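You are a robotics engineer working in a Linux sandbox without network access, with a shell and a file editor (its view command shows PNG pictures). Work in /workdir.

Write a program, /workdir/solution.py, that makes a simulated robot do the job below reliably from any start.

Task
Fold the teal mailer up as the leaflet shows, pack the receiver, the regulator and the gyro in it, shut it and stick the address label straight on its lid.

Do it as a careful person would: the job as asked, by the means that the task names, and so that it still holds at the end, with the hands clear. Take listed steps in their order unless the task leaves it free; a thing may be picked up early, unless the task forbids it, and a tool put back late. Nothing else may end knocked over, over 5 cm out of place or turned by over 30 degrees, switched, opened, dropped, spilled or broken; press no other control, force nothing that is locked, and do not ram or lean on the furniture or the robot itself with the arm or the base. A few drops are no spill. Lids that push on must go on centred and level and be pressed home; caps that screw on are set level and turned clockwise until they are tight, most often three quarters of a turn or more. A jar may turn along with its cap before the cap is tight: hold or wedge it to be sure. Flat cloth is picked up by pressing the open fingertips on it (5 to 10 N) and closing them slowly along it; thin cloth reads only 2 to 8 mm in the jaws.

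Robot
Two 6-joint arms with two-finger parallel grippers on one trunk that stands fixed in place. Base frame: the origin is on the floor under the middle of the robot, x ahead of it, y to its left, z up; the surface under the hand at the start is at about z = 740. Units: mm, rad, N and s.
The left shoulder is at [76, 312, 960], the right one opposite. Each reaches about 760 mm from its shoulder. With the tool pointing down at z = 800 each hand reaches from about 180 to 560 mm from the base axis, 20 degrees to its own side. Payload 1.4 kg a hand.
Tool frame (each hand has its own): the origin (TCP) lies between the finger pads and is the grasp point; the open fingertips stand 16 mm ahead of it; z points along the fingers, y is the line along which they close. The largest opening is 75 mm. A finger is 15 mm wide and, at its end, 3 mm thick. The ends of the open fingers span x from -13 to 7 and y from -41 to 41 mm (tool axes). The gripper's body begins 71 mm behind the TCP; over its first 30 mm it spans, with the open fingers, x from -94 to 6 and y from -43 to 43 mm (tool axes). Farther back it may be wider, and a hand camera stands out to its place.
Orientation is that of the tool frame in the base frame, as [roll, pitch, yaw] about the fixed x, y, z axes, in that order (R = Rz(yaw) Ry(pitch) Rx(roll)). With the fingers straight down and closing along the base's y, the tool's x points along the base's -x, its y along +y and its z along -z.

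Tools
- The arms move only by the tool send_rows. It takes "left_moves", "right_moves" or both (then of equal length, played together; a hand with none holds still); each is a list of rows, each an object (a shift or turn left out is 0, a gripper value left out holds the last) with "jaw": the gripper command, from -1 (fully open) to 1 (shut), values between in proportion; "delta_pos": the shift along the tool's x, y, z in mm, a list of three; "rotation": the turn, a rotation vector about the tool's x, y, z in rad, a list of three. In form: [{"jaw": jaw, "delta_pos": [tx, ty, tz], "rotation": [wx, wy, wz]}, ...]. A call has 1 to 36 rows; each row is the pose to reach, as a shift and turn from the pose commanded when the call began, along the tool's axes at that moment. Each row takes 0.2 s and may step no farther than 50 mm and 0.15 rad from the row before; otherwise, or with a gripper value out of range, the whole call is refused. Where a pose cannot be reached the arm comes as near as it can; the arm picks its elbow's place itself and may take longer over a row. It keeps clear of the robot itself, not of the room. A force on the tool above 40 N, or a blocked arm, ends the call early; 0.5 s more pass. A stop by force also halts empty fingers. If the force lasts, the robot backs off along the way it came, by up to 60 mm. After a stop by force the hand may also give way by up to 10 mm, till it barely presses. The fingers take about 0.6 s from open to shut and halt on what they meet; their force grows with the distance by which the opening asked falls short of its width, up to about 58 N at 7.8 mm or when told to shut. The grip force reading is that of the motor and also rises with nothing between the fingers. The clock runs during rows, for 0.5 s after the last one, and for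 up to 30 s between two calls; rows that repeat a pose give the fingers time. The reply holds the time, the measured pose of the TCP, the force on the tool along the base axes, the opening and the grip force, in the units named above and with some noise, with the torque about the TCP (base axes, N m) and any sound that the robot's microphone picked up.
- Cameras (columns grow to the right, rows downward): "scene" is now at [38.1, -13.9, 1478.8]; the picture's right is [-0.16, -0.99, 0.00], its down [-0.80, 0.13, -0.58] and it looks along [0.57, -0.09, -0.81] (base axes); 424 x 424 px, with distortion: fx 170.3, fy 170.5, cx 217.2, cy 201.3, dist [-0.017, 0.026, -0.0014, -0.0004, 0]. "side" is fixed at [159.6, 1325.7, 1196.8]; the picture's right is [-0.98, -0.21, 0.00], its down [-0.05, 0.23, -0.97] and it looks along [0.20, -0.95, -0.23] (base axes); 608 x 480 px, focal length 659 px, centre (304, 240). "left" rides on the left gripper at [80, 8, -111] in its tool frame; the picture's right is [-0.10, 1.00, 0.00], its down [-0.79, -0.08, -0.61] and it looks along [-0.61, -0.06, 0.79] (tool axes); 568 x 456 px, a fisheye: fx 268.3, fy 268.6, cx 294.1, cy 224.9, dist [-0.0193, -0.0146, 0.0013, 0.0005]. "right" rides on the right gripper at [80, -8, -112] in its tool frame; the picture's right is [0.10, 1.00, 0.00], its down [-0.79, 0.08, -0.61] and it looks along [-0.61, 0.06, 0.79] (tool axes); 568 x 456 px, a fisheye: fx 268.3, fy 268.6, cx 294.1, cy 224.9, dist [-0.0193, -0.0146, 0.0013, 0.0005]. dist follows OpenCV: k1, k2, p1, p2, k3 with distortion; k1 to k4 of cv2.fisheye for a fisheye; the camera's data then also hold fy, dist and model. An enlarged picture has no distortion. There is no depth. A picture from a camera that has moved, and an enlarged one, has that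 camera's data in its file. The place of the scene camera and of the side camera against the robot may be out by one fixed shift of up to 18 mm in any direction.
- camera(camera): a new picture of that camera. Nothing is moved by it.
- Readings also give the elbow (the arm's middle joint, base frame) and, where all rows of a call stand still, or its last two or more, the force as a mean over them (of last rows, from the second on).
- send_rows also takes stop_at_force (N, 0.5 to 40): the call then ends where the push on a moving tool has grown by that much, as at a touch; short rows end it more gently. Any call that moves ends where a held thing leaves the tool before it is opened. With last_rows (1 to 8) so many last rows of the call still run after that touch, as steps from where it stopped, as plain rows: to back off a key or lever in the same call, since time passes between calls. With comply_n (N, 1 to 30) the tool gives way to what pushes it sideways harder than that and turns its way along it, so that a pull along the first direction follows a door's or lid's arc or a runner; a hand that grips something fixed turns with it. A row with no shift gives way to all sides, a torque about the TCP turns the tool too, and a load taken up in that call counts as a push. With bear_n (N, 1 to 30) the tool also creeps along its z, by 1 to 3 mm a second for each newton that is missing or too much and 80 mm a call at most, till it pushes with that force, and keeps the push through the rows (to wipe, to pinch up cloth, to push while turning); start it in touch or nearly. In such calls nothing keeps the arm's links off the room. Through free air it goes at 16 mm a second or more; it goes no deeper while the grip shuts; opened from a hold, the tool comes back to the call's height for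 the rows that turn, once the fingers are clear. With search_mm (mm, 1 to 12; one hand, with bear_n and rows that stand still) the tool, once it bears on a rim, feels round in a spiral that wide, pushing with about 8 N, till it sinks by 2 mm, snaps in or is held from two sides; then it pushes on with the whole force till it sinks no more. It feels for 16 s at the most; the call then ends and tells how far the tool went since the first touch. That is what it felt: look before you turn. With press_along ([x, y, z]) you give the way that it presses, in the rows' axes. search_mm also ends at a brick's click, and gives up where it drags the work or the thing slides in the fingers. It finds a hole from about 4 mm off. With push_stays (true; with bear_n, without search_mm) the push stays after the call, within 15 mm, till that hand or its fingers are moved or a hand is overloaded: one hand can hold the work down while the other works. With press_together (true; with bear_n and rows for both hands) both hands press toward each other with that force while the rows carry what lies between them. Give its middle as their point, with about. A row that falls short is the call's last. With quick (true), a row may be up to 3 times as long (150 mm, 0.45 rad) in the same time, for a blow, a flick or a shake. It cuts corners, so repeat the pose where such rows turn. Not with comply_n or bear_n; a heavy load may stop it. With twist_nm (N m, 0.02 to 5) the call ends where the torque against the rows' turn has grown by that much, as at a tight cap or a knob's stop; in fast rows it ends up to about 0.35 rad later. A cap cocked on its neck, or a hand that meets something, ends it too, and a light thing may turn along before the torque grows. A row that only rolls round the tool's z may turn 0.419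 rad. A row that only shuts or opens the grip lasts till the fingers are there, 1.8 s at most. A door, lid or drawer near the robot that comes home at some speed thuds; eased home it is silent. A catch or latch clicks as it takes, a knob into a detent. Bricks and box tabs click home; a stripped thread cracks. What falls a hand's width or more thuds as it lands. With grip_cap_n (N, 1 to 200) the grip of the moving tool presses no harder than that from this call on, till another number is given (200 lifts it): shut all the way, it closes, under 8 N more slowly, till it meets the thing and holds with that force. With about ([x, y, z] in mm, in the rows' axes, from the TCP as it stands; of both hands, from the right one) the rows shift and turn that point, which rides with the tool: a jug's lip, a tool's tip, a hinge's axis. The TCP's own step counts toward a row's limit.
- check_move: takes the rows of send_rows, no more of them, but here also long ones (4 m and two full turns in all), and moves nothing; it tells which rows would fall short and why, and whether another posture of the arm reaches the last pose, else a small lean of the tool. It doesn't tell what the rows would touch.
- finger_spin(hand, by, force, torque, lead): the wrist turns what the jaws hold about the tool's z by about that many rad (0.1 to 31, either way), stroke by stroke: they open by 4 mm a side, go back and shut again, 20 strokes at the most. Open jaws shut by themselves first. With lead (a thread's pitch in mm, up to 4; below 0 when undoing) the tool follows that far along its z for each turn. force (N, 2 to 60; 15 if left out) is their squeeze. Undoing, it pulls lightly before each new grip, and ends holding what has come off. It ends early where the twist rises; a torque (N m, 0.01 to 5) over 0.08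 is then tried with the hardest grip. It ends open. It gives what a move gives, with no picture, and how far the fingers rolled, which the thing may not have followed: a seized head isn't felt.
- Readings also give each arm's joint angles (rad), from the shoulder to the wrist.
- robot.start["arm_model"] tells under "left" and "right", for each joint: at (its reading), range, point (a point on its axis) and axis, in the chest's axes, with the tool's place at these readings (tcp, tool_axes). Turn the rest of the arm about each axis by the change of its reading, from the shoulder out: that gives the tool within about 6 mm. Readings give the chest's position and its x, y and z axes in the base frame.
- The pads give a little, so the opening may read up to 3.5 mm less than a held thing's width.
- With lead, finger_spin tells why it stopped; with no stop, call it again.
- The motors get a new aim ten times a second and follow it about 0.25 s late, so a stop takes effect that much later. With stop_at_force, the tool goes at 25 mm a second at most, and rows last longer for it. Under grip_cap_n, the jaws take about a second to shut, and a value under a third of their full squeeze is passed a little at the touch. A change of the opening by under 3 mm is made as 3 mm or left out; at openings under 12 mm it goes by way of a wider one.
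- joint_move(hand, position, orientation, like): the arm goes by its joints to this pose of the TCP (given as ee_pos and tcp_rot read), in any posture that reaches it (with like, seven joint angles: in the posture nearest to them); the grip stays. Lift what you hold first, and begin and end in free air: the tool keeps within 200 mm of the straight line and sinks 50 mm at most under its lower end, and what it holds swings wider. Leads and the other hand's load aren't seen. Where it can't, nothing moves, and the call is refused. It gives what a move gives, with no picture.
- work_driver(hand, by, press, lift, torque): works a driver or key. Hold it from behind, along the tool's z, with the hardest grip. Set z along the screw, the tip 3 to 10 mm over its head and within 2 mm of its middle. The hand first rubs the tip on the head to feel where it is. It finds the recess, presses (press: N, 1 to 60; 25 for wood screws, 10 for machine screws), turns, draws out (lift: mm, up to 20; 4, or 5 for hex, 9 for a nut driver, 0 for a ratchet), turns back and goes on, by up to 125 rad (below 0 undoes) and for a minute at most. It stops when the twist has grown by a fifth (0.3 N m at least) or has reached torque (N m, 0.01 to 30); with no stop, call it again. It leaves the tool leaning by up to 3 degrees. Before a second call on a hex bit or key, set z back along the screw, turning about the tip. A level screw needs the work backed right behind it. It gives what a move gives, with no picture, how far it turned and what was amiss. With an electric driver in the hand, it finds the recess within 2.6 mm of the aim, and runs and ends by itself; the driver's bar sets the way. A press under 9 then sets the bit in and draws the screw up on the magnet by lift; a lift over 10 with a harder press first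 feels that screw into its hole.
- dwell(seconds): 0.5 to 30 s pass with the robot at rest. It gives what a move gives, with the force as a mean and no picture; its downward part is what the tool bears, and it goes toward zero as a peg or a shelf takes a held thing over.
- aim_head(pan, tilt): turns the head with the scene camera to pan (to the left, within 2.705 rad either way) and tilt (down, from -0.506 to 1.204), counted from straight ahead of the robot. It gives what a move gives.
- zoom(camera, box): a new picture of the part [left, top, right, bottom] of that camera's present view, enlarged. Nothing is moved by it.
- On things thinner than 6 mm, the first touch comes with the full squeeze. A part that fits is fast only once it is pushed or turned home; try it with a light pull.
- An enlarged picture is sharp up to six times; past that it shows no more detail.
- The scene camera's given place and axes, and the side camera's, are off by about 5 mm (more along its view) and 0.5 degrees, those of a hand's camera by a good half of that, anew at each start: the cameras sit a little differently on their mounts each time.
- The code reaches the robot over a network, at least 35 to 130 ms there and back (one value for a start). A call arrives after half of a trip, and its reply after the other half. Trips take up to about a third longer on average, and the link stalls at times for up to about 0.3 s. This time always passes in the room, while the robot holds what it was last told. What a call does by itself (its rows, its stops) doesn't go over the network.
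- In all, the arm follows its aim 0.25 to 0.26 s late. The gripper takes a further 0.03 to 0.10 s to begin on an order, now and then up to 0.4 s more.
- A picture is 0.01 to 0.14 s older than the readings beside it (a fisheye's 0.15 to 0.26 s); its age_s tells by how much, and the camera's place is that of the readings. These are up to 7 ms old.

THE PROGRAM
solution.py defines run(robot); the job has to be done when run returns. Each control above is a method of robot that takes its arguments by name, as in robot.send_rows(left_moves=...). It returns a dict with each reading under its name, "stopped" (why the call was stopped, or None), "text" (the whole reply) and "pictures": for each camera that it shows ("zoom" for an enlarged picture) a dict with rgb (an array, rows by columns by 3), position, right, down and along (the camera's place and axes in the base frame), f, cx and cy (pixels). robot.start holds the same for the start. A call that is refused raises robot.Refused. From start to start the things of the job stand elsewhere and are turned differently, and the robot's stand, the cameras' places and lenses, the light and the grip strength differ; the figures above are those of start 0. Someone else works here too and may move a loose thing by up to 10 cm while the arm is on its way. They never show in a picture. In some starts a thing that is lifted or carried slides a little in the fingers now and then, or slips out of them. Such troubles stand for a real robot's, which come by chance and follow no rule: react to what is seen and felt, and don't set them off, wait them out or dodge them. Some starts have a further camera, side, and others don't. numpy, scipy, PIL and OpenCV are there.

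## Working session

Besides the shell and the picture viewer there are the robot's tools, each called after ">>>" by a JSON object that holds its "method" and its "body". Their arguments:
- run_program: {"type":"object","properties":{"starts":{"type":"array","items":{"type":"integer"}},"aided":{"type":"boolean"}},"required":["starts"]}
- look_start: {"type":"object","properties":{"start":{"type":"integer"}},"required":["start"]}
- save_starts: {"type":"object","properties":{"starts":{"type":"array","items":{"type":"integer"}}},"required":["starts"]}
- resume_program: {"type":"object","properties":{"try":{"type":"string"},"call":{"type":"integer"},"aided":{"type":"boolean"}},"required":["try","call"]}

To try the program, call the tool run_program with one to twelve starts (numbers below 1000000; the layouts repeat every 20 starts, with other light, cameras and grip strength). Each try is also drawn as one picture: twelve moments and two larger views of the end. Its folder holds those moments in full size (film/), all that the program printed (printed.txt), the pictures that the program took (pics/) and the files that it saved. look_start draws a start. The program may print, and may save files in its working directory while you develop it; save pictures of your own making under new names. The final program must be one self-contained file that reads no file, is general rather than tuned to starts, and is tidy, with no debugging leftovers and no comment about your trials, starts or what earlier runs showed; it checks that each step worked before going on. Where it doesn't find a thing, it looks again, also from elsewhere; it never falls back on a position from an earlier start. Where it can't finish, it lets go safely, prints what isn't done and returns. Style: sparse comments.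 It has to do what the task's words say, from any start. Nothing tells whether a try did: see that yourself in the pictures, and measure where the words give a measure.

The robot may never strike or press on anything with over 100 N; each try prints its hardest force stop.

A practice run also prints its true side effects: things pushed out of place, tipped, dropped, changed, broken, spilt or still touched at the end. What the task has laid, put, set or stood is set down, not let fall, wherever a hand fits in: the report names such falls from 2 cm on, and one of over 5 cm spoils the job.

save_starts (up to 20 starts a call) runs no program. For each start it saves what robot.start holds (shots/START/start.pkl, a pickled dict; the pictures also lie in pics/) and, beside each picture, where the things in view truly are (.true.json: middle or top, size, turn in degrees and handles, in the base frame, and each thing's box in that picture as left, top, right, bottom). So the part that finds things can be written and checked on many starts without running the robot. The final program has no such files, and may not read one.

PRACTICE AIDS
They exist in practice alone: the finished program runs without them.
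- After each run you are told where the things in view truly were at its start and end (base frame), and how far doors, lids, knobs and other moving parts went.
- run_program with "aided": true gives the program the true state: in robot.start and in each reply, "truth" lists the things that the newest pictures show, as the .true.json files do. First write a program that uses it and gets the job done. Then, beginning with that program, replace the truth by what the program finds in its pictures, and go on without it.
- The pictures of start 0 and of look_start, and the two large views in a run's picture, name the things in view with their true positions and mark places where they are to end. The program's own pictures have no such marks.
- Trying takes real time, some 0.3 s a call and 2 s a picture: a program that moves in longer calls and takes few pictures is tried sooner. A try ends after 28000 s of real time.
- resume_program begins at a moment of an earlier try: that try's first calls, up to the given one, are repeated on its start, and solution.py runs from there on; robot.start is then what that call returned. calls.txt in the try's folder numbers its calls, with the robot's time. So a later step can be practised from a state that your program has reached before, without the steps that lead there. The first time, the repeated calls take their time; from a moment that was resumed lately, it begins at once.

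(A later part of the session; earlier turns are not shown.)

View /workdir/pics/a.png

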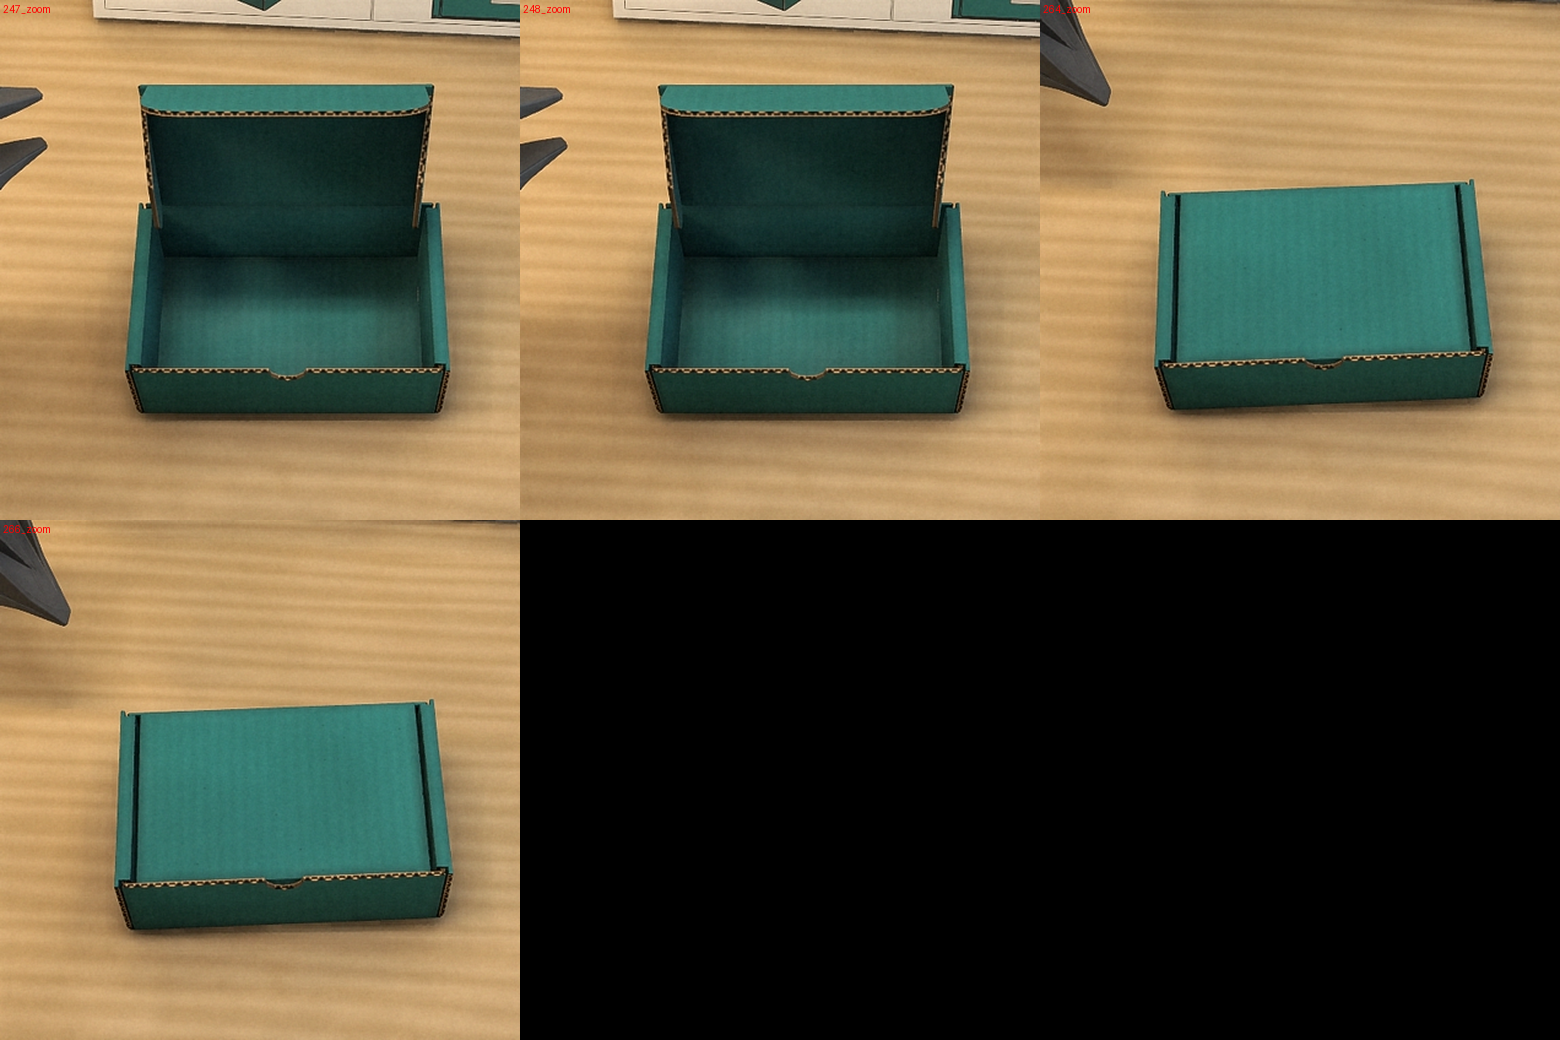

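```bash
cd /workdir; ls; ls dev; wc -l dev/*.py; cat mk; cat dev/core.py
```

```text
__pycache__
dev
dump.py
dump2.py
mk
mont
pics
runs
shots
solution.py
start0
box.py
cal.py
core.py
d1.py
d2.py
devlib.py
dry.py
e.py
e1.py
e2.py
e3.py
e4.py
e5.py
e6.py
geo.py
lag.py
lay.py
lg.py
lib0.py
mkcal.py
o1.py
o2.py
opt.py
ortho.py
pnp.pkl
pnp.py
steps.py
t1.py
t10.py
t11.py
t12.py
t13.py
t14.py
t2.py
t3.py
t4.py
t5.py
t6.py
t7.py
t8.py
t9.py
   51 dev/box.py
    1 dev/cal.py
  284 dev/core.py
    8 dev/d1.py
    8 dev/d2.py
   43 dev/devlib.py
   99 dev/dry.py
    6 dev/e.py
   22 dev/e1.py
   17 dev/e2.py
   39 dev/e3.py
   14 dev/e4.py
   37 dev/e5.py
   26 dev/e6.py
   62 dev/geo.py
   17 dev/lag.py
   23 dev/lay.py
    5 dev/lg.py
   98 dev/lib0.py
   18 dev/mkcal.py
   15 dev/o1.py
    6 dev/o2.py
   61 dev/opt.py
   15 dev/ortho.py
   84 dev/pnp.py
  413 dev/steps.py
   13 dev/t1.py
   13 dev/t10.py
   17 dev/t11.py
   12 dev/t12.py
   15 dev/t13.py
    8 dev/t14.py
   43 dev/t2.py
   31 dev/t3.py
   48 dev/t4.py
   25 dev/t5.py
   17 dev/t6.py
   11 dev/t7.py
   17 dev/t8.py
   15 dev/t9.py
 1757 total
#!/bin/bash
# mk exp.py [run call]
cd /workdir; { cat dev/core.py dev/box.py dev/cal.py; if [ -n "$2" ]; then echo "STATE = '$(base64 -w0 runs/$(printf %03d $2)_*/state$3.pkl)'"; else echo "STATE = None"; fi; cat dev/devlib.py dev/steps.py $1; } > solution.py; python3 -m py_compile solution.py
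import numpy as np
import cv2
from scipy.ndimage import map_coordinates
from scipy.optimize import least_squares
from scipy.spatial.transform import Rotation

HANDS = ('right', 'left')
SIGN = {'right': 1, 'left': -1}
TABLE = 740.0
TIP = np.array([0.0, 0.0, 16.0])


def V(*v):
    return np.array(v, float)


def unit(v):
    v = np.asarray(v, float)
    return v / np.linalg.norm(v, axis=-1, keepdims=True)


def rx(a):
    c, s = np.cos(a), np.sin(a)
    return np.array([[1, 0, 0], [0, c, -s], [0, s, c]])


def ry(a):
    c, s = np.cos(a), np.sin(a)
    return np.array([[c, 0, s], [0, 1, 0], [-s, 0, c]])


def rz(a):
    c, s = np.cos(a), np.sin(a)
    return np.array([[c, -s, 0], [s, c, 0], [0, 0, 1]])


def turn(w):
    return cv2.Rodrigues(np.array(w, float))[0]


def turn_of(R):
    return Rotation.from_matrix(R).as_rotvec()


def ori(z, x):
    """The tool's axes, from where its fingers point and the side its camera is on."""
    z = unit(z)
    x = unit(np.asarray(x, float) - z * np.dot(x, z))
    return np.stack([x, np.cross(z, x), z], 1)


def cosd(a):
    return np.cos(np.radians(a))


def sind(a):
    return np.sin(np.radians(a))


# ---------------------------------------------------------------- arms

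class Arm:
    """Kinematics of one arm, and the map between its readings and its true pose."""
    UPPER, FORE, BEND, WRIST, FLANGE = 264.0, 252.4, 0.24, 74.0, V(44, 0, 166.3)
    LOW = V(-2.583, -1.535, 0.30, -1.535, 0.035, -2.059)
    HIGH = V(3.019, 2.059, 3.054, 1.535, 3.106, 2.059)
    FRICTION = np.radians([0.2, 0.7, 0.42, 0.28, 0.42, 0.38])
    STIFF = V(80, 80, 80, 11, 11, 11) * 1000
    # joint offsets, base shift, base tilt, camera shift, camera turn
    SPREAD = np.r_[[0.04] * 6, [4.0] * 3, [0.006] * 3, [3.0] * 3, [0.004] * 3]

    def __init__(self, hand):
        self.hand, self.sign = hand, SIGN[hand]
        self.root = V(60, -300 * self.sign, 960)
        self.cal = np.zeros(18)
        self.slack = np.zeros(6)
        self.trim = np.zeros(6)
        self.push = np.zeros(3)
        self.sent = self.goal = self.drive = self.q = None

    def fk(self, q, links=False):
        R = rz(self.sign * q[0])
        shoulder = self.root + R[:, 0] * 20
        elbow = shoulder + R @ V(np.sin(q[1]), 0, np.cos(q[1])) * self.UPPER
        a = q[1] + q[2] - self.BEND
        wrist = elbow + R @ V(np.sin(a), 0, np.cos(a)) * self.FORE
        R = R @ ry(q[1] + q[2] + q[3])
        hub, motor = wrist + R[:, 2] * self.WRIST, R[:, 0]
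        R = R @ rx(self.sign * (q[4] - np.pi / 2)) @ rz(self.sign * q[5])
        p = hub + R @ self.FLANGE
        return (p, R, shoulder, elbow, wrist, hub, motor) if links else (p, R)

    def ik(self, p, R):
        """Joint angles for a pose, and how far they stay from their ends (rad)."""
        w = p - R @ self.FLANGE - self.root
        yaw = np.arctan2(w[1], w[0])
        Q = rz(-yaw) @ R
        pitch = np.arctan2(Q[0, 2], Q[2, 2]) % (2 * np.pi)
        Q = ry(-pitch) @ Q
        swing = np.arctan2(-Q[1, 2], Q[2, 2])
        Q = rx(-swing) @ Q
        u = np.hypot(w[0], w[1]) - 20 - self.WRIST * np.sin(pitch)
        v = w[2] - self.WRIST * np.cos(pitch)
        c = (u * u + v * v - self.UPPER ** 2 - self.FORE ** 2) / (2 * self.UPPER * self.FORE)
        e = np.arccos(np.clip(c, -1, 1))
        lift = np.arctan2(u, v) - np.arctan2(self.FORE * np.sin(e), self.UPPER + self.FORE * np.cos(e))
        q = V(self.sign * yaw, lift, e + self.BEND, pitch - lift - e - self.BEND,
              np.pi / 2 + self.sign * swing, self.sign * np.arctan2(Q[1, 0], Q[0, 0]))
        return q, min((q - self.LOW).min(), (self.HIGH - q).min()) - max(c - 1, 0) * 2

    def give(self, q, force, moment=(0, 0, 0), at=TIP):
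        """How far the joints yield to a load on the tool."""
        p, R, shoulder, elbow, wrist, hub, motor = self.fk(q, True)
        across = rz(self.sign * q[0])[:, 1]
        axes = np.array([V(0, 0, self.sign), across, across, across, motor * self.sign, R[:, 2] * self.sign])
        levers = np.cross(axes, p + R @ at - np.array([self.root, shoulder, elbow, wrist, hub, hub]))
        return (levers @ force + axes @ moment) / self.STIFF

    def true(self, q, cal=None):
        cal = self.cal if cal is None else cal
        p, R = self.fk(q + cal[:6])
        B = turn(cal[9:12])
        return self.root + cal[6:9] + B @ (p - self.root), B @ R

    def solve(self, p, R):
        """The readings at which the tool truly has this pose."""
        B = turn(self.cal[9:12])
        q, _ = self.ik(self.root + B.T @ (p - self.root - self.cal[6:9]), B.T @ R)
        q = q - self.cal[:6]
        return q, min((q - self.LOW).min(), (self.HIGH - q).min())


def project(cam, P):
    d = (np.asarray(P, float) - cam['p']) @ cam['R']
    x, y, z = d[..., 0], d[..., 1], d[..., 2]
    k = cam['dist']
    if cam['fisheye']:
        r = np.hypot(x, y) + 1e-9
        t = np.arctan2(r, z)
        s = np.minimum(t, 1.5) ** 2
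        t = t * (1 + s * (k[0] + s * (k[1] + s * (k[2] + s * k[3]))))
        x, y = x * t / r, y * t / r
    else:
        z = np.maximum(z, 1e-3)
        x, y = x / z, y / z
        if k is not None:
            s = np.minimum(x * x + y * y, 4)
            g = 1 + s * (k[0] + s * (k[1] + s * k[4]))
            x, y = (x * g + 2 * k[2] * x * y + k[3] * (s + 2 * x * x),
                    y * g + k[2] * (s + 2 * y * y) + 2 * k[3] * x * y)
    return np.stack([cam['cx'] + cam['f'] * x, cam['cy'] + cam['fy'] * y], -1)


def camera_of(pic):
    R = Rotation.from_matrix(np.stack([pic['right'], pic['down'], pic['along']], 1)).as_matrix()
    return dict(rgb=np.asarray(pic['rgb']), p=V(*pic['position']), R=R, f=pic['f'], fy=pic.get('fy', pic['f']),
                cx=pic['cx'], cy=pic['cy'], dist=pic.get('dist'), fisheye=pic.get('model') == 'fisheye')


class Motion:
    """Moves both hands along paths of true poses."""

    def __init__(self, robot):
        self.robot, self.clicks = robot, 0
        self.arm = {h: Arm(h) for h in HANDS}
        self.note(robot.start)
        for h in HANDS:
            self.resync(h)

    def note(self, reply):
        if 'left_ee_pos' in reply:
            self.reply = reply
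            self.clicks += sum(line.count('click') for line in reply['text'].splitlines() if line.startswith('heard'))
            for h, arm in self.arm.items():
                arm.read = (V(*reply[h + '_ee_pos']), Rotation.from_euler('xyz', reply[h + '_tcp_rot']).as_matrix())
                arm.q = arm.ik(*arm.read)[0]
        return reply

    def call(self, name, **args):
        return self.note(getattr(self.robot, name)(**args))

    def resync(self, h):
        arm = self.arm[h]
        arm.sent, arm.goal, arm.drive = arm.read, arm.q, arm.q
        arm.slack, arm.trim, arm.push = np.zeros(6), np.zeros(6), np.zeros(3)

    def recover(self, h):
        """After a row fell short, tells the commanded pose from the load on the motors."""
        arm = self.arm[h]
        arm.goal = arm.q
        arm.drive = arm.q - arm.give(arm.q, self.reply[h + '_force'], 1000 * V(*self.reply[h + '_moment']), 0 * TIP)
        arm.sent, arm.push = arm.fk(arm.drive), -V(*self.reply[h + '_force'])

    def pose(self, h):
        """True pose of the fingertips."""
        p, R = self.arm[h].true(self.arm[h].q)
        return p + R @ TIP, R

    def aim(self, h):
        p, R = self.arm[h].true(self.arm[h].goal)
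        return p + R @ TIP, R

    def width(self, h):
        return self.reply[h + '_gripper_width']

    def move(self, paths, speed=200.0, rate=0.6, **extra):
        """paths: for each hand a list of (fingertip place, axes, jaw, force); None keeps a value."""
        at = {h: (*self.aim(h), self.arm[h].push) for h in paths}
        steps = {h: [] for h in paths}
        for k in range(max(len(w) for w in paths.values())):
            legs, n = {}, 1
            for h, way in paths.items():
                p, R, jaw, F = (*way[min(k, len(way) - 1)], None, None, None)[:4]
                p, R, F = (old if new is None else np.asarray(new, float) for old, new in zip(at[h], (p, R, F)))
                spin = turn_of(at[h][1].T @ R)
                legs[h] = (p, R, F, spin, jaw)
                n = max(n, np.linalg.norm(p - at[h][0]) / (0.2 * speed), np.linalg.norm(spin) / (0.2 * rate),
                        np.linalg.norm(F - at[h][2]) / 2)
            n = int(np.ceil(n - 1e-6))
            for h, (p, R, F, spin, jaw) in legs.items():
                p0, R0, F0 = at[h]
                for t in np.arange(1, n + 1) / n:
                    Q = R0 @ turn(spin * t)
                    q, _ = self.arm[h].solve(p0 + (p - p0) * t - Q @ TIP, Q)
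                    steps[h].append((q, jaw, F0 + (F - F0) * t))
                at[h] = (p, R, F)
        return self.play(steps, **extra)

    def travel(self, goals, speed=250.0):
        """Goes by the joints, through free air, to these poses (fingertip place, axes, jaw)."""
        ends = {h: self.arm[h].solve(p - R @ TIP, R)[0] for h, (p, R, _) in goals.items()}
        n = 1
        for h, q in ends.items():
            way = [self.arm[h].fk(u) for u in np.linspace(self.arm[h].goal, q, 21)]
            for (p0, R0), (p1, R1) in zip(way, way[1:]):
                n = max(n, 20 * np.linalg.norm(p1 - p0) / (0.2 * min(speed, 200)), 20 * np.linalg.norm(turn_of(R0.T @ R1)) / 0.11)
        n = int(np.ceil(n)) + 1
        return self.play({h: [(u, goals[h][2], np.zeros(3)) for u in np.linspace(self.arm[h].goal, q, n + 1)[1:]]
                          for h, q in ends.items()})

    def settle(self, *hands):
        """Takes up the sag of arms that stand in free air."""
        for h in hands:
            arm = self.arm[h]
            arm.trim = np.clip(arm.trim + 0.7 * (arm.goal - arm.q), -0.02, 0.02)

    def drives(self, h, seq):
        """Joint commands that make up for friction and give the force asked at the fingertips."""
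        arm = self.arm[h]
        out = [(arm.ik(*arm.sent)[0], None)]
        for q, jaw, force in seq:
            drive = q + arm.give(q, force)
            arm.slack = np.clip(arm.slack + (drive - arm.drive) / 0.004, -1, 1)
            arm.goal, arm.drive, arm.push = q, drive, force
            out.append((np.clip(drive + arm.slack * arm.FRICTION + arm.trim, arm.LOW + 0.003, arm.HIGH - 0.003), jaw))
        return out

    def play(self, steps, **extra):
        drives = {h: self.drives(h, seq) for h, seq in steps.items()}
        poses = {h: [] for h in steps}
        for k in range(1, len(next(iter(drives.values())))):
            ends = [(self.arm[h].fk(d[k - 1][0]), self.arm[h].fk(d[k][0])) for h, d in drives.items()]
            n = 1 + int(max(max(np.linalg.norm(b[0] - a[0]) / 46, np.linalg.norm(turn_of(a[1].T @ b[1])) / 0.14) for a, b in ends))
            for h, d in drives.items():
                poses[h] += [(*self.arm[h].fk(q), d[k][1]) for q in np.linspace(d[k - 1][0], d[k][0], n + 1)[1:]]
        for first in range(0, len(next(iter(poses.values()))), 36):
            args = {}
            for h, seq in poses.items():
                p0, R0 = self.arm[h].sent
                args[h + '_moves'] = [{'delta_pos': (R0.T @ (p - p0)).tolist(), 'rotation': turn_of(R0.T @ R).tolist(),
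                                       **({} if jaw is None else {'jaw': float(jaw)})} for p, R, jaw in seq[first:first + 36]]
                self.arm[h].sent = seq[first:first + 36][-1][:2]
            reply = self.call('send_rows', **args, **extra)
            if reply['stopped']:
                for h in HANDS:
                    self.resync(h)
                return False
            if 'hand out of reach' in reply['text']:
                for h in steps:
                    self.recover(h)
                return False
        return True
```

```bash
cd /workdir; cat dev/steps.py
```

```text
# ---------------------------------------------------------------- the job
# Steps are written for the right hand at work and the left one holding; s = -1 mirrors them.

SHUT, OPEN = 1.0, -1.0
UP = V(0, 0, 1)
FREE = (0, 0, 0)
BACK = 88


def finger_edges():
    back = np.arange(0, 72, 2.0)
    slope, thick = np.interp(back, (0, 48, 59, 69), (-6, -48, -60, -94)), np.interp(back, (0, 28, 76), (3, 7, 25))
    return np.vstack([np.stack([x + 0 * back, y, -back], 1) for x in (slope, 6.5) for y in (thick, 0 * back)])


FINGER = finger_edges()


def jaw_for(width):
    return 1 - width / 37.5


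def at(p=None, R=None, jaw=None, F=None):
    return p, R, jaw, F


def lean(x, y, heading):
    """Fingers down and leaning toward x and y, the camera on the side given in degrees."""
    return ori((x, y, -1), (cosd(heading), sind(heading), 0))


SQUARE = rz(-np.pi / 2)
PINCH = V(-56, -58.3, 38), lean(0.75, 0.05, 180)


def corner(R, way):
    """From the middle of the shut fingertips to their corner that lies farthest this way."""
    return R @ (np.tanh(8 * (R.T @ V(*way))) * V(6.5, 3, 0))


def blend(x, keys, values):
    return V(*[np.interp(x, keys, column) for column in np.transpose(values)])


def behind(panel, point, angles, R, force=0.0):
    """The shut fingers just touching a panel's outer face, their tips at this point of it."""
    Q, t = fold(angles)[panel]
    P = np.vstack([FINGER, FINGER * V(1, -1, 1)]) @ R.T @ Q + V(*point, 0)
    outline = np.array(PANELS[panel][3], np.float32)
    depth = max(z for x, y, z in P if cv2.pointPolygonTest(outline, (x, y), True) > -1)
    return at(Q @ V(*point, -depth) + t, R, SHUT, force * Q[:, 2])


class Job(Base):
    def hands(self, s):
        return HANDS[::s]

    def world(self, s, point):
        p, R, jaw, F = (*point, None, None, None)[:4]
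        M = self.M * V(s, 1, 1)
        return (None if p is None else self.O + M @ V(*p), None if R is None else M @ R * V(1, s, 1), jaw,
                None if F is None else M @ V(*F))

    def go(self, s, work=None, hold=None, speed=180.0, rate=0.65, **extra):
        paths = {h: [self.world(s, w) for w in (way if isinstance(way, list) else [way])]
                 for h, way in zip(self.hands(s), (work, hold)) if way is not None}
        return self.move(paths, speed, rate, **extra)

    def fly(self, s, work=None, hold=None):
        return self.travel({h: self.world(s, w)[:3] for h, w in zip(self.hands(s), (work, hold)) if w is not None})

    def wait(self, seconds):
        self.call('dwell', seconds=seconds)

    def press(self, s, p, R, jaw, force, via=(), work=None):
        """Brings the holding hand down on a point and has it press there."""
        p = V(*p) - corner(R, -UP)
        self.go(s, work, [at(F=FREE), *via, at(p + UP * 28, R, jaw), at(p + UP * 11)])
        self.go(s, hold=[at(p - UP), at(F=-force * UP)], speed=16)

    def off(self, s, height):
        """The holding hand's place, lifted to this height."""
        return at(self.tip(s, 1) * V(1, 1, 0) + UP * height)

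    def pry(self, s, panel, edge, R, width, push, lift, top):
        """Stands one finger pad against a flap's edge, pushes toward its crease and rises till it stays up."""
        out = V(*PANELS[panel][2], 0)
        lead = -width / 2 * R[:, 1] * np.sign(R[:, 1] @ out) + UP * 5 * abs(R[2, 0])
        start = V(*edge) + lead + 9 * out
        self.go(s, [at(start + UP * 45, R, jaw_for(width)), at(start + UP * 11)])
        self.settle(self.hands(s)[0])
        self.go(s, [at(start - UP), at(F=-2 * UP), at(V(*edge) + lead - UP, F=-1.5 * out - 2 * UP)], speed=13)
        brace = lambda f: at(F=0.5 * f * out - 18 * UP)
        ramp = np.linspace(2, push, 5)
        way = [at(F=-f * out - 3 * UP) for f in ramp]
        for a in np.linspace(0, top, 8)[1:]:
            along, across = out * cosd(a) + UP * sind(a), UP * cosd(a) - out * sind(a)
            way.append(at(folded(panel, edge, {panel: a}) + lead, F=lift * min(a / 14, 1) * across - push * along))
        self.go(s, way, [brace(f) for f in ramp], speed=30)
        self.st(s, 'pried')  #D
        back = folded(panel, edge, {panel: top / 2}) + lead
        self.go(s, [at(back, F=FREE), at(back + 10 * out + 25 * UP)], brace(0), speed=80)
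        self.st(s, 'free')  #D

    def pinch_wing(self):
        R, H = ori((-0.09, 0.12, -1), (0, -1, 0)), ori((0.45, 0.35, -1), (-0.45, -0.35, 0))
        self.fly(1, at((115, 183, 80), R, jaw_for(60)), at((-40, 160, 80), H, OPEN))
        self.press(1, (-40, 160, CARD), H, OPEN, 18)
        self.pry(1, 'wing+', (135.4, 183, 0), R, 60, 12, 4, 52)
        L = self.grip(0)[1]
        low = V(124, 184, 3) + 30 * L[:, 1] * np.sign(L[2, 1])
        self.go(1, [at(low + V(30, 0, 35), L), at(low + V(30, 0, 0))], speed=100)
        self.go(1, [at(low), self.grip(0), at(jaw=SHUT)], speed=50, grip_cap_n=20)
        self.st(1, 'pinch')  #D

    def grip(self, back, front=0, across=0, along=0):
        """The pose of the hand that pinches the wing, with the base tipped up about the front crease."""
        B, c, a = rx(np.radians(front)), V(0, -FRONT, 0), back + front
        Q, t = fold({'back': back, 'wing+': np.interp(a, (80, 110), (55, 30))})['wing+']
        R = B @ Q @ rz(np.radians(min(a * 0.75 - 15, 54))) @ ori((-1, 0, 0), (0, -1, 0))
        return at(c + B @ (Q @ V(121, 184, CARD / 2) + t - c) + 10 * R[:, 2], R, F=rx(np.radians(a)) @ V(0, along, across))

    def lift_lid(self):
        self.press(1, (-55, 0, CARD), ori((0.5, 0.1, -1), (-1, 0, 0)), SHUT, 16, [self.off(1, 28)])
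        self.go(1, [self.grip(a, 0, 3) for a in np.linspace(0, 86, 9)[1:]], speed=80)
        self.wait(4)
        self.st(1, 'top')  #D
        self.go(1, [self.grip(a) for a in (74, 62, 50)], speed=90)
        self.go(1, hold=[at(F=FREE), self.off(1, 30)])
        self.st(1, 'rest')  #D

    def carry(self, O, M):
        O0, M0, spin, ways = self.O, self.M, turn_of(self.M.T @ M), {h: [] for h in HANDS}
        held = self.tip(1, 1), self.M.T @ self.aim('left')[1]
        for t in np.linspace(0, 1, 5)[1:]:
            self.O, self.M = O0 + (O - O0) * t, M0 @ turn(spin * t)
            ways['right'].append(self.world(1, self.grip(50)))
            ways['left'].append(self.world(1, held))
        self.move(ways, speed=70)
        self.st(1, 'carried')  #D

    def break_front(self):
        self.press(1, (40, -76, CARD), ori((0.45, 0.35, -1), (-1, 0, 0)), SHUT, 17)
        self.go(1, [self.grip(52, f, 0.5, 2.5) for f in range(10, 61, 10)], speed=80)
        self.wait(4)
        self.st(1, 'top')  #D
        self.go(1, [self.grip(58, 46, 0.7), self.grip(56, 35), at(jaw=OPEN), at()], speed=80)
        self.go(1, [at(self.tip(1) - 55 * self.grip(56, 35)[1][:, 2]), at(jaw=SHUT)], grip_cap_n=200)
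        self.go(1, hold=[at(F=FREE), at((40, -74, 20))], speed=15)
        self.go(1, at((170, -40, 150), ori((-1, 0.35, -1), (1, -1, 0))), [at((30, -75, 60)), at((-110, -40, 90))])
        self.st(1, 'free')  #D

    def felt(self, s, k=0):
        """Where a hand's fingertips are, in the mailer's frame."""
        return V(s, 1, 1) * (self.M.T @ (self.pose(self.hands(s)[k])[0] - self.O))

    def crease_front(self, rest):
        R = lean(-0.9, 0.08, -4)

        def push(a, force=0, gap=0):
            edge = folded('front', (34, -119.3, 0), {'front': a})
            face = folded('front', (34, -np.interp(a, (90, 135), (96, 104)), 0), {'front': a})
            tip = edge - UP * min(20, edge[2] - 8) if a < 85 else face
            way = V(-0.1, sind(max(a, 90)), min(cosd(a), 0.2 * cosd(a)))
            return at(tip + V(0, 37.5 - gap, 4), R, OPEN, force * way)
        start = push(rest, 0, 11)[0]
        self.press(1, (-55, 30, CARD), lean(0.55, 0, 180), jaw_for(30), 20, work=[at(start + UP * 60, R, OPEN), at(start + UP * 25)])
        self.go(1, at(start), speed=40)
        angles = np.linspace(rest, 138, 11)
        force = np.interp(angles, (rest, 50, 80, 95, 120, 138), (1, 3, 4.2, 5.5, 6.5, 9))
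        self.go(1, [push(*af) for af in zip(angles, force)], [at(F=(0, -0.3 * f, -20)) for f in force], speed=40)
        self.wait(3)
        self.st(1, 'over')  #D
        self.go(1, [push(120, 4), push(100, 1), push(84), push(68), at(push(68)[0] + V(30, 0, 60))], at(F=(0, 0, -20)), speed=90)
        self.st(1, 'free')  #D

    def on_lid(self, a, force=0, y=238, clear=0, drag=0):
        """The shut fingers behind the back wall or the lid, with the wall at this angle."""
        R = ori(blend(a, (50, 90, 122), [(-1, 0.45, -0.6), (-1, 0.1, -0.8), (-0.8, -0.2, -1)]), (0, -1, 0))
        panel = 'tuck' if y > TUCK else 'lid' if y > LID else 'back'
        p, R, jaw, F = behind(panel, (np.interp(y, (106, 238), (36, 56)), y), {'back': a}, R, force)
        return at(p + V(clear, 0, 0), R, jaw, F - drag * force * V(0, cosd(a), sind(a)))

    def crease_back(self, rest):
        push = self.on_lid
        self.press(1, (-203, 0, CARD), lean(0.55, 0, 180), OPEN, 18, [self.off(1, 28), at((-203, 0, 40))], work=[at((160, -20, 150)), push(75, clear=100)])
        self.go(1, [push(rest - 9, clear=60), push(rest - 9)], speed=120)
        self.go(1, [push(a, np.interp(a, (rest, rest * 1.8), (0, 2.6))) for a in np.linspace(rest, 134, 10)], speed=110)
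        self.st(1, 'tuck')  #D
        self.go(1, [push(133, 170 / (y - FRONT), y, drag=0.5) for y in (215, 185, 160, 135, 113)], speed=70)
        self.st(1, 'wall')  #D

        def bear(force):
            p = self.felt(1)
            a = np.degrees(np.arctan2(p[2] - CARD / 2, p[1] - FRONT))
            return a, at(p + V(0, -sind(a), cosd(a)) * 2, F=push(a, force, 113, drag=0.3)[3])
        for force in (8, 11, 13, 15, 17, 19, 20):
            self.go(1, bear(force)[1])
            self.st(1, (force, bear(0)[0].round()))  #D
            if bear(0)[0] > 148:
                break
        self.go(1, bear(9)[1])
        self.wait(3)
        self.st(1, 'over')  #D
        self.go(1, [push(135, 2, 113), push(122, 0, 160)] + [push(a) for a in (116, 104, 92, 79)] + [push(79, clear=100)], speed=140)
        self.st(1, 'free')  #D

    def hold_front(self, s, via=(), work=None):
        """The holding hand pinches the front wall, keeps it upright and bears on it."""
        p, R = PINCH
        self.go(s, work, [*via, at(p + V(0, -8, 55), R, OPEN)])
        self.go(s, hold=at(p + V(0, -8, 0)), speed=90)
        self.go(s, hold=[at(p, jaw=jaw_for(20)), at(jaw=SHUT), at(), at(), at(F=-15 * UP)], speed=15)
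        self.st(s, 'holds', True)  #D

    def stand_back(self, s):
        push = self.on_lid
        self.go(s, [at((190, 40, 170)), push(60, clear=100), push(60)])
        self.go(s, [push(75, 0.5), push(92, 1.5)], speed=110)
        self.st(s, 'stood')  #D
        self.go(s, [push(78), push(78, clear=100), at((200, 0, 170))])
        self.st(s, 'free')  #D

    def flatten_wing(self):
        """Pushes the pinched wing back out of the side wall's way."""
        R = lean(-0.15, 0.8, -60)

        def push(w, force=0):
            Q, t = fold({'back': 88, 'lid': np.interp(w, (-20, 10), (-12, 0)), 'wing+': w})['wing+']
            return at(Q @ V(125, 186, CARD) + t - corner(R, -Q[:, 2]), R, SHUT, -force * Q[:, 2])
        self.go(1, [at(push(35)[0] + V(25, -45, 0), R, SHUT), at(push(35)[0] + V(0, -18, 0))])
        self.go(1, [push(w, 1.3) for w in (25, 10, -5, -20, -35)], speed=70)
        self.wait(2)
        self.st(1, 'back')  #D
        self.go(1, [push(-10), at(push(0)[0] + V(15, -50, 0))], speed=120)
        self.st(1, 'free')  #D

    def fold_ear(self, s, wall):
        keys = {'back': [(-1.15, -0.17, -86), (-1.25, -0.2, -82), (-1.7, -0.2, -87), (-2, 0.4, -100), (-1.7, 1.1, -120), (-1.25, 1.35, -146)],
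                'front': [(-0.6, 0.3, 16), (-0.65, 0.4, 16), (-0.9, 0.45, 11), (-1, 0.35, 9), (-1, 0.25, 9), (-1, 0.1, 10)]}[wall]

        def push(e, force=0):
            R = lean(*blend(e, range(0, 151, 30), keys))
            return behind(wall + ' ear+', blend(e, (30, 100), [(132, 80), (127, 85)]) * (1, 1 if wall == 'back' else -1), {wall: np.interp(e, (80, 150), (87, 77 if wall == 'back' else 87)), wall + ' ear+': e}, R, force)
        start = push(-42)
        self.go(s, [at(start[0] + (V(50, 0, 55) if wall == 'back' else V(10, 0, 70)), start[1], SHUT), start])
        self.go(s, [push(e, np.interp(e, (0, 150), (1.5, 2.6))) for e in range(-26, 157, 13)], speed=70)
        self.wait(4)
        self.st(s, wall)  #D
        self.go(s, [push(e) for e in (130, 105, 80, 65)] + [at(push(65)[0] + V(45, -10, 55))], speed=100)
        self.st(s, 'free')  #D

    def see(self, s, tag, P=(110, 0, 60), half=130):  #D
        self.st(s, tag); self.lk('scene', V(s, 1, 1) * P, half); self.st(s, '', only=True)  #D

    def raise_side(self, s):
        self.pry(s, 'inner+', (222, 0, 0), lean(-0.14, 0.25, -90), 40, 10, 3, 70)
        R = lean(-0.45, 0.55, -90)
        edge = lambda x, z, F: at((x + 2, -4, z + 2), R, SHUT, F)
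        self.go(s, [edge(245, 55, FREE), edge(241, 8, FREE)])
        way = [edge(SIDE + r * cosd(a), r * sind(a), 1.6 * V(-sind(a), 0, cosd(a))) for a, r in zip((15, 30, 45, 60, 74, 86, 97), (110, 110, 106, 100, 94, 88, 84))]
        self.go(s, [edge(232, 3, FREE), edge(208, 3, FREE)], speed=40)
        self.st(s, 'under')  #D
        self.go(s, [edge(203, 16, FREE)] + way[:3], speed=60)
        self.st(s, 'half')  #D
        self.go(s, way[3:], speed=60)
        self.st(s, 'raised')  #D

    def roll_side(self, s):
        def bend(a, r, width=66):
            R = lean(np.interp(a, (45, 120), (-0.45, -0.05)), 0.58, -90)
            top = min(a - 32, 88)
            Q, t = fold({'outer+': 90, 'top+': top, 'inner+': a - top})['inner+']
            tip = Q @ V(INNER + r, -12, 0) + t - corner(R, Q[:, 2]) * V(0, 1, 1) - 1.5 * Q[:, 2] * V(1, 0, 0)
            force = np.interp(r, (15, 25, 40), (8, 5.6, 3.8)) * blend(a, (45, 90, 135), [(-0.8, 0, -0.6), (-0.2, 0, -1), (0.2, 0, -1)])
            return at(tip + R[:, 1] * np.sign(R[0, 1]) * width / 2, R, jaw_for(width), force)
        p, R = bend(40, 15, 0)[:2]
        self.go(s, [at(p + V(14, 0, 14), R, F=FREE), at(bend(40, 15)[0] + V(8, 0, 10), jaw=jaw_for(66))], speed=80)
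        way = [bend(a, r) for a, r in ((48, 15), (62, 15), (76, 16), (90, 18), (105, 22), (120, 27), (135, 33), (148, 40))]
        self.go(s, way, [at(F=(-0.6 * w[3][0], 0, -15)) for w in way], speed=22)
        self.st(s, 'rolled')  #D
        if self.felt(s)[2] > 45: return  #D
        for attempt in range(2):
            if self.seat(s):
                return
            self.go(s, [at((90, -35, 90), lean(-0.05, 0.58, -90), jaw_for(50))])

    def seat(self, s):
        """Squeezes the rolled wall shut, drags its tabs into the slots and presses them home."""
        self.go(s, at((90, -10, 20), lean(-0.05, 0.58, -90), F=FREE), at(F=-15 * UP), speed=40)
        self.go(s, at(jaw=jaw_for(35)))
        for squeeze in range(5):
            self.go(s, [at(jaw=jaw_for(24))] * 2 + [at(jaw=SHUT)] * 3)
            self.st(s, 'shut')  #D
            if self.width(self.hands(s)[0]) < 12.5:
                break
        if self.clicks < 2:
            self.go(s, at(jaw=SHUT), grip_cap_n=9)
            self.go(s, [at(F=-14 * UP), at((90, -10, 13))] + [at()] * 3, speed=12)
            self.st(s, 'slid')  #D
        self.go(s, [at(F=FREE), at(jaw=jaw_for(35)), at(), at(), at((90, -40, 90))], grip_cap_n=200)
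        self.go(s, [at((86, -15, 90), lean(-0.1, 0.45, -60), SHUT), at((86, -8, 78))])
        self.st(s, 'let go')  #D
        self.go(s, [at((86, -6, 66)), at(F=-22 * UP), at()], speed=15)
        self.st(s, 'pressed')  #D
        self.go(s, [at(F=FREE), at((92, -20, 95))])
        return self.clicks >= 2

    def shift(self, s, x, y):
        """The holding hand slides the mailer along the table and sets it square."""
        self.go(s, hold=at(F=FREE))
        self.O, self.M = V(x, y, TABLE), SQUARE
        self.go(s, hold=[at(*PINCH), at(), at(F=-15 * UP)], speed=70)
        self.st(s, 'shifted', True)  #D

    def let_go(self, s):
        self.go(s, hold=[at(F=FREE), at(jaw=jaw_for(30)), at(), at(self.tip(s, 1) + V(-20, 0, 60))], speed=100)

    def close_side(self, s):
        self.fold_ear(s, 'back')
        if s < 0:
            self.stand_back(s)
        self.fold_ear(s, 'front')
        if s > 0:
            self.flatten_wing()
        self.mark()  #D
        self.clicks = 0
        self.raise_side(s)
        self.roll_side(s)

    def fold_tuck(self, s):
        """Pinches the tuck flap from the side and rolls it forward."""
        def grip(t, out=0, pull=0):
            Q, c = fold({'back': BACK, 'lid': -t / 4.2 if pull else -3, 'tuck': t})['tuck']
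            R = Q @ rz(np.radians(26)) @ ori((-1, 0, 0), (0, -1, 0))
            return at(Q @ V(58, TUCK + 33, CARD / 2) + c - out * R[:, 2], R, F=(0, pull, 0))
        self.go(s, [at((180, 30, 210), lean(-1.5, 0.1, -10), OPEN), grip(0, 60)])
        self.go(s, [grip(0), at(jaw=SHUT), at(), at()], speed=90, grip_cap_n=20)
        self.st(s, 'pinch')  #D
        self.go(s, [grip(t, pull=0.4 + t / 90) for t in np.linspace(0, 108, 9)[1:]])
        self.wait(3)
        self.st(s, 'over')  #D
        self.go(s, [grip(88, pull=0.7), grip(60), at(jaw=jaw_for(24)), at(), grip(60, 70)], grip_cap_n=200)
        self.st(s, 'free')  #D

    def twist_wing(self, s):
        """Pinches a wing and twists it forward."""
        def grip(w, out=0, jaw=None):
            Q, c = fold({'back': BACK, 'wing+': w})['wing+']
            R = Q @ rz(np.radians(38)) @ ori((-1, 0, 0), (0, -1, 0))
            return at(Q @ V(114, 178, CARD / 2) + c - out * R[:, 2], R, jaw)
        self.go(s, [at((200, 20, 170), lean(-1.2, 0.2, -15)), grip(0, 60, OPEN)])
        self.go(s, [grip(0), at(jaw=SHUT), at(), at()], speed=90, grip_cap_n=20)
        self.st(s, 'pinch')  #D
        self.go(s, [grip(w) for w in np.linspace(0, 113, 8)[1:]])
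        self.wait(2)
        self.st(s, 'over')  #D
        self.go(s, [grip(w) for w in (95, 78, 60)] + [at(jaw=jaw_for(30)), at(), grip(60, 60)], grip_cap_n=200)
        self.st(s, 'free')  #D

    def squeeze_wing(self, s):
        """Folds a wing flat against the lid, so that it stays square to it."""
        R = lean(-2.25, 0, 0)
        fork = lambda x, near, far, F=FREE: at((x, (near + far) / 2, 126), R, jaw_for(far - near), F)
        self.go(s, [at((140, 40, 160), R, jaw_for(56)), fork(114, 24, 80)])
        self.go(s, [fork(100, 24, 80), fork(85, 24, 78, (-2.5, 0, 0)), fork(72, 25, 68, (-3, 0, 0)), fork(56, 30, 64, (-1.5, 0, 0))], speed=35)
        self.st(s, 'swept')  #D
        self.go(s, [fork(50, 38, 61), at((48, 57, 126), jaw=SHUT), at(), at()], speed=35, grip_cap_n=8)
        self.wait(3)
        self.st(s, 'over')  #D
        self.go(s, [fork(50, 30, 66), fork(70, 15, 72), fork(100, 15, 75), at((170, 30, 160))], speed=80, grip_cap_n=200)
        self.st(s, 'free')  #D

    def shut_lid(self, s):
        """One hand backs the box; the other straddles lid and tuck flap and steers them in."""
        def straddle(l, t, gap=0, load=1.0):
            (P, a), (Q, b) = (fold({'back': 90, 'lid': l, 'tuck': t})[n] for n in ('lid', 'tuck'))
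            R = rx(np.radians(0.6 * l - 4)) @ lean(np.interp(l, (10, 65), (-1.1, -0.6)), 0, 0)
            span = R[:, 1] * np.sign(R[1, 1])
            near = Q @ V(-10, TUCK + np.interp(l, (15, 60), (35, 31)), 0) + b - corner(R, Q[:, 2]) * V(0, 1, 1) + 3 * span * (span @ Q[:, 2] > 0)
            width = gap + (P @ V(0, TUCK, 0) + a - near) @ P[:, 2] / (span @ P[:, 2])
            bend = (36 + 1.9 * (t - 58)) / 35
            force = bend * Q[:, 2] + (l > 9) * (np.interp(l, (14, 30), (170, 290)) - bend * (35 + 109 * cosd(t))) / 90 * P[:, 2]
            return at(near + span * width / 2, R, jaw_for(width), load * force)
        stop = behind('back', (-30, 104), {'back': 90}, ori((0.78, -0.1, -0.6), (0, -1, 0)))
        start = straddle(-3, 57, 24, 0)
        self.go(s, [at(start[0] + V(90, 0, 40), *start[1:]), at(start[0] + V(8, 2, 14))],
                [at(stop[0] + V(-100, 22, 50), stop[1], SHUT), at(stop[0] + V(0, 16, 0))])
        self.go(s, start, stop, speed=30)
        self.st(s, 'start', True)  #D
        for way in (((4, 66, 16), (7, 80, 12), (7, 95, 8), (7, 108, 3)), ((14, 108), (26, 108), (38, 108), (50, 108)), ((62, 108),), ((72, 107),)):
            self.settle(self.hands(s)[0])
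            self.go(s, [straddle(*w) for w in way], [at(F=(0, min(-straddle(*w)[3][1], 0), 0)) for w in way], speed=35)
            self.st(s, (way[-1], straddle(*way[-1])[3].round(1)), True)  #D
        self.mark()  #D

        def press(l, tilt, width, force):
            R = rx(np.radians(tilt)) @ lean(-0.6, 0, 0)
            P, a = fold({'back': 90, 'lid': l})['lid']
            tip = P @ V(-10, TUCK - 16, 0) + a - corner(R, P[:, 2]) * V(0, 1, 1)
            return at(tip - width / 2 * R[:, 1] * np.sign(R[1, 1]), R, jaw_for(width), force * P[:, 2])
        self.go(s, press(75, 20, 36, 3.5), at(F=FREE), speed=30)
        self.st(s, 'rolled')  #D
        self.go(s, press(80, 5, 50, 3.5), speed=30)
        self.st(s, 'opened')  #D
        self.go(s, press(90, 5, 60, 4.5), speed=30)
        self.st(s, 'down')  #D
        for f in (8, 12):
            self.go(s, at(F=-f * UP))
            self.st(s, f)  #D
        self.wait(3)
        self.go(s, [at(F=FREE), at((0, -60, 130))], [at(stop[0] + V(0, 16, 0)), at(stop[0] + V(-100, 22, 50))], speed=60)
        self.st(s, 'free')  #D
```

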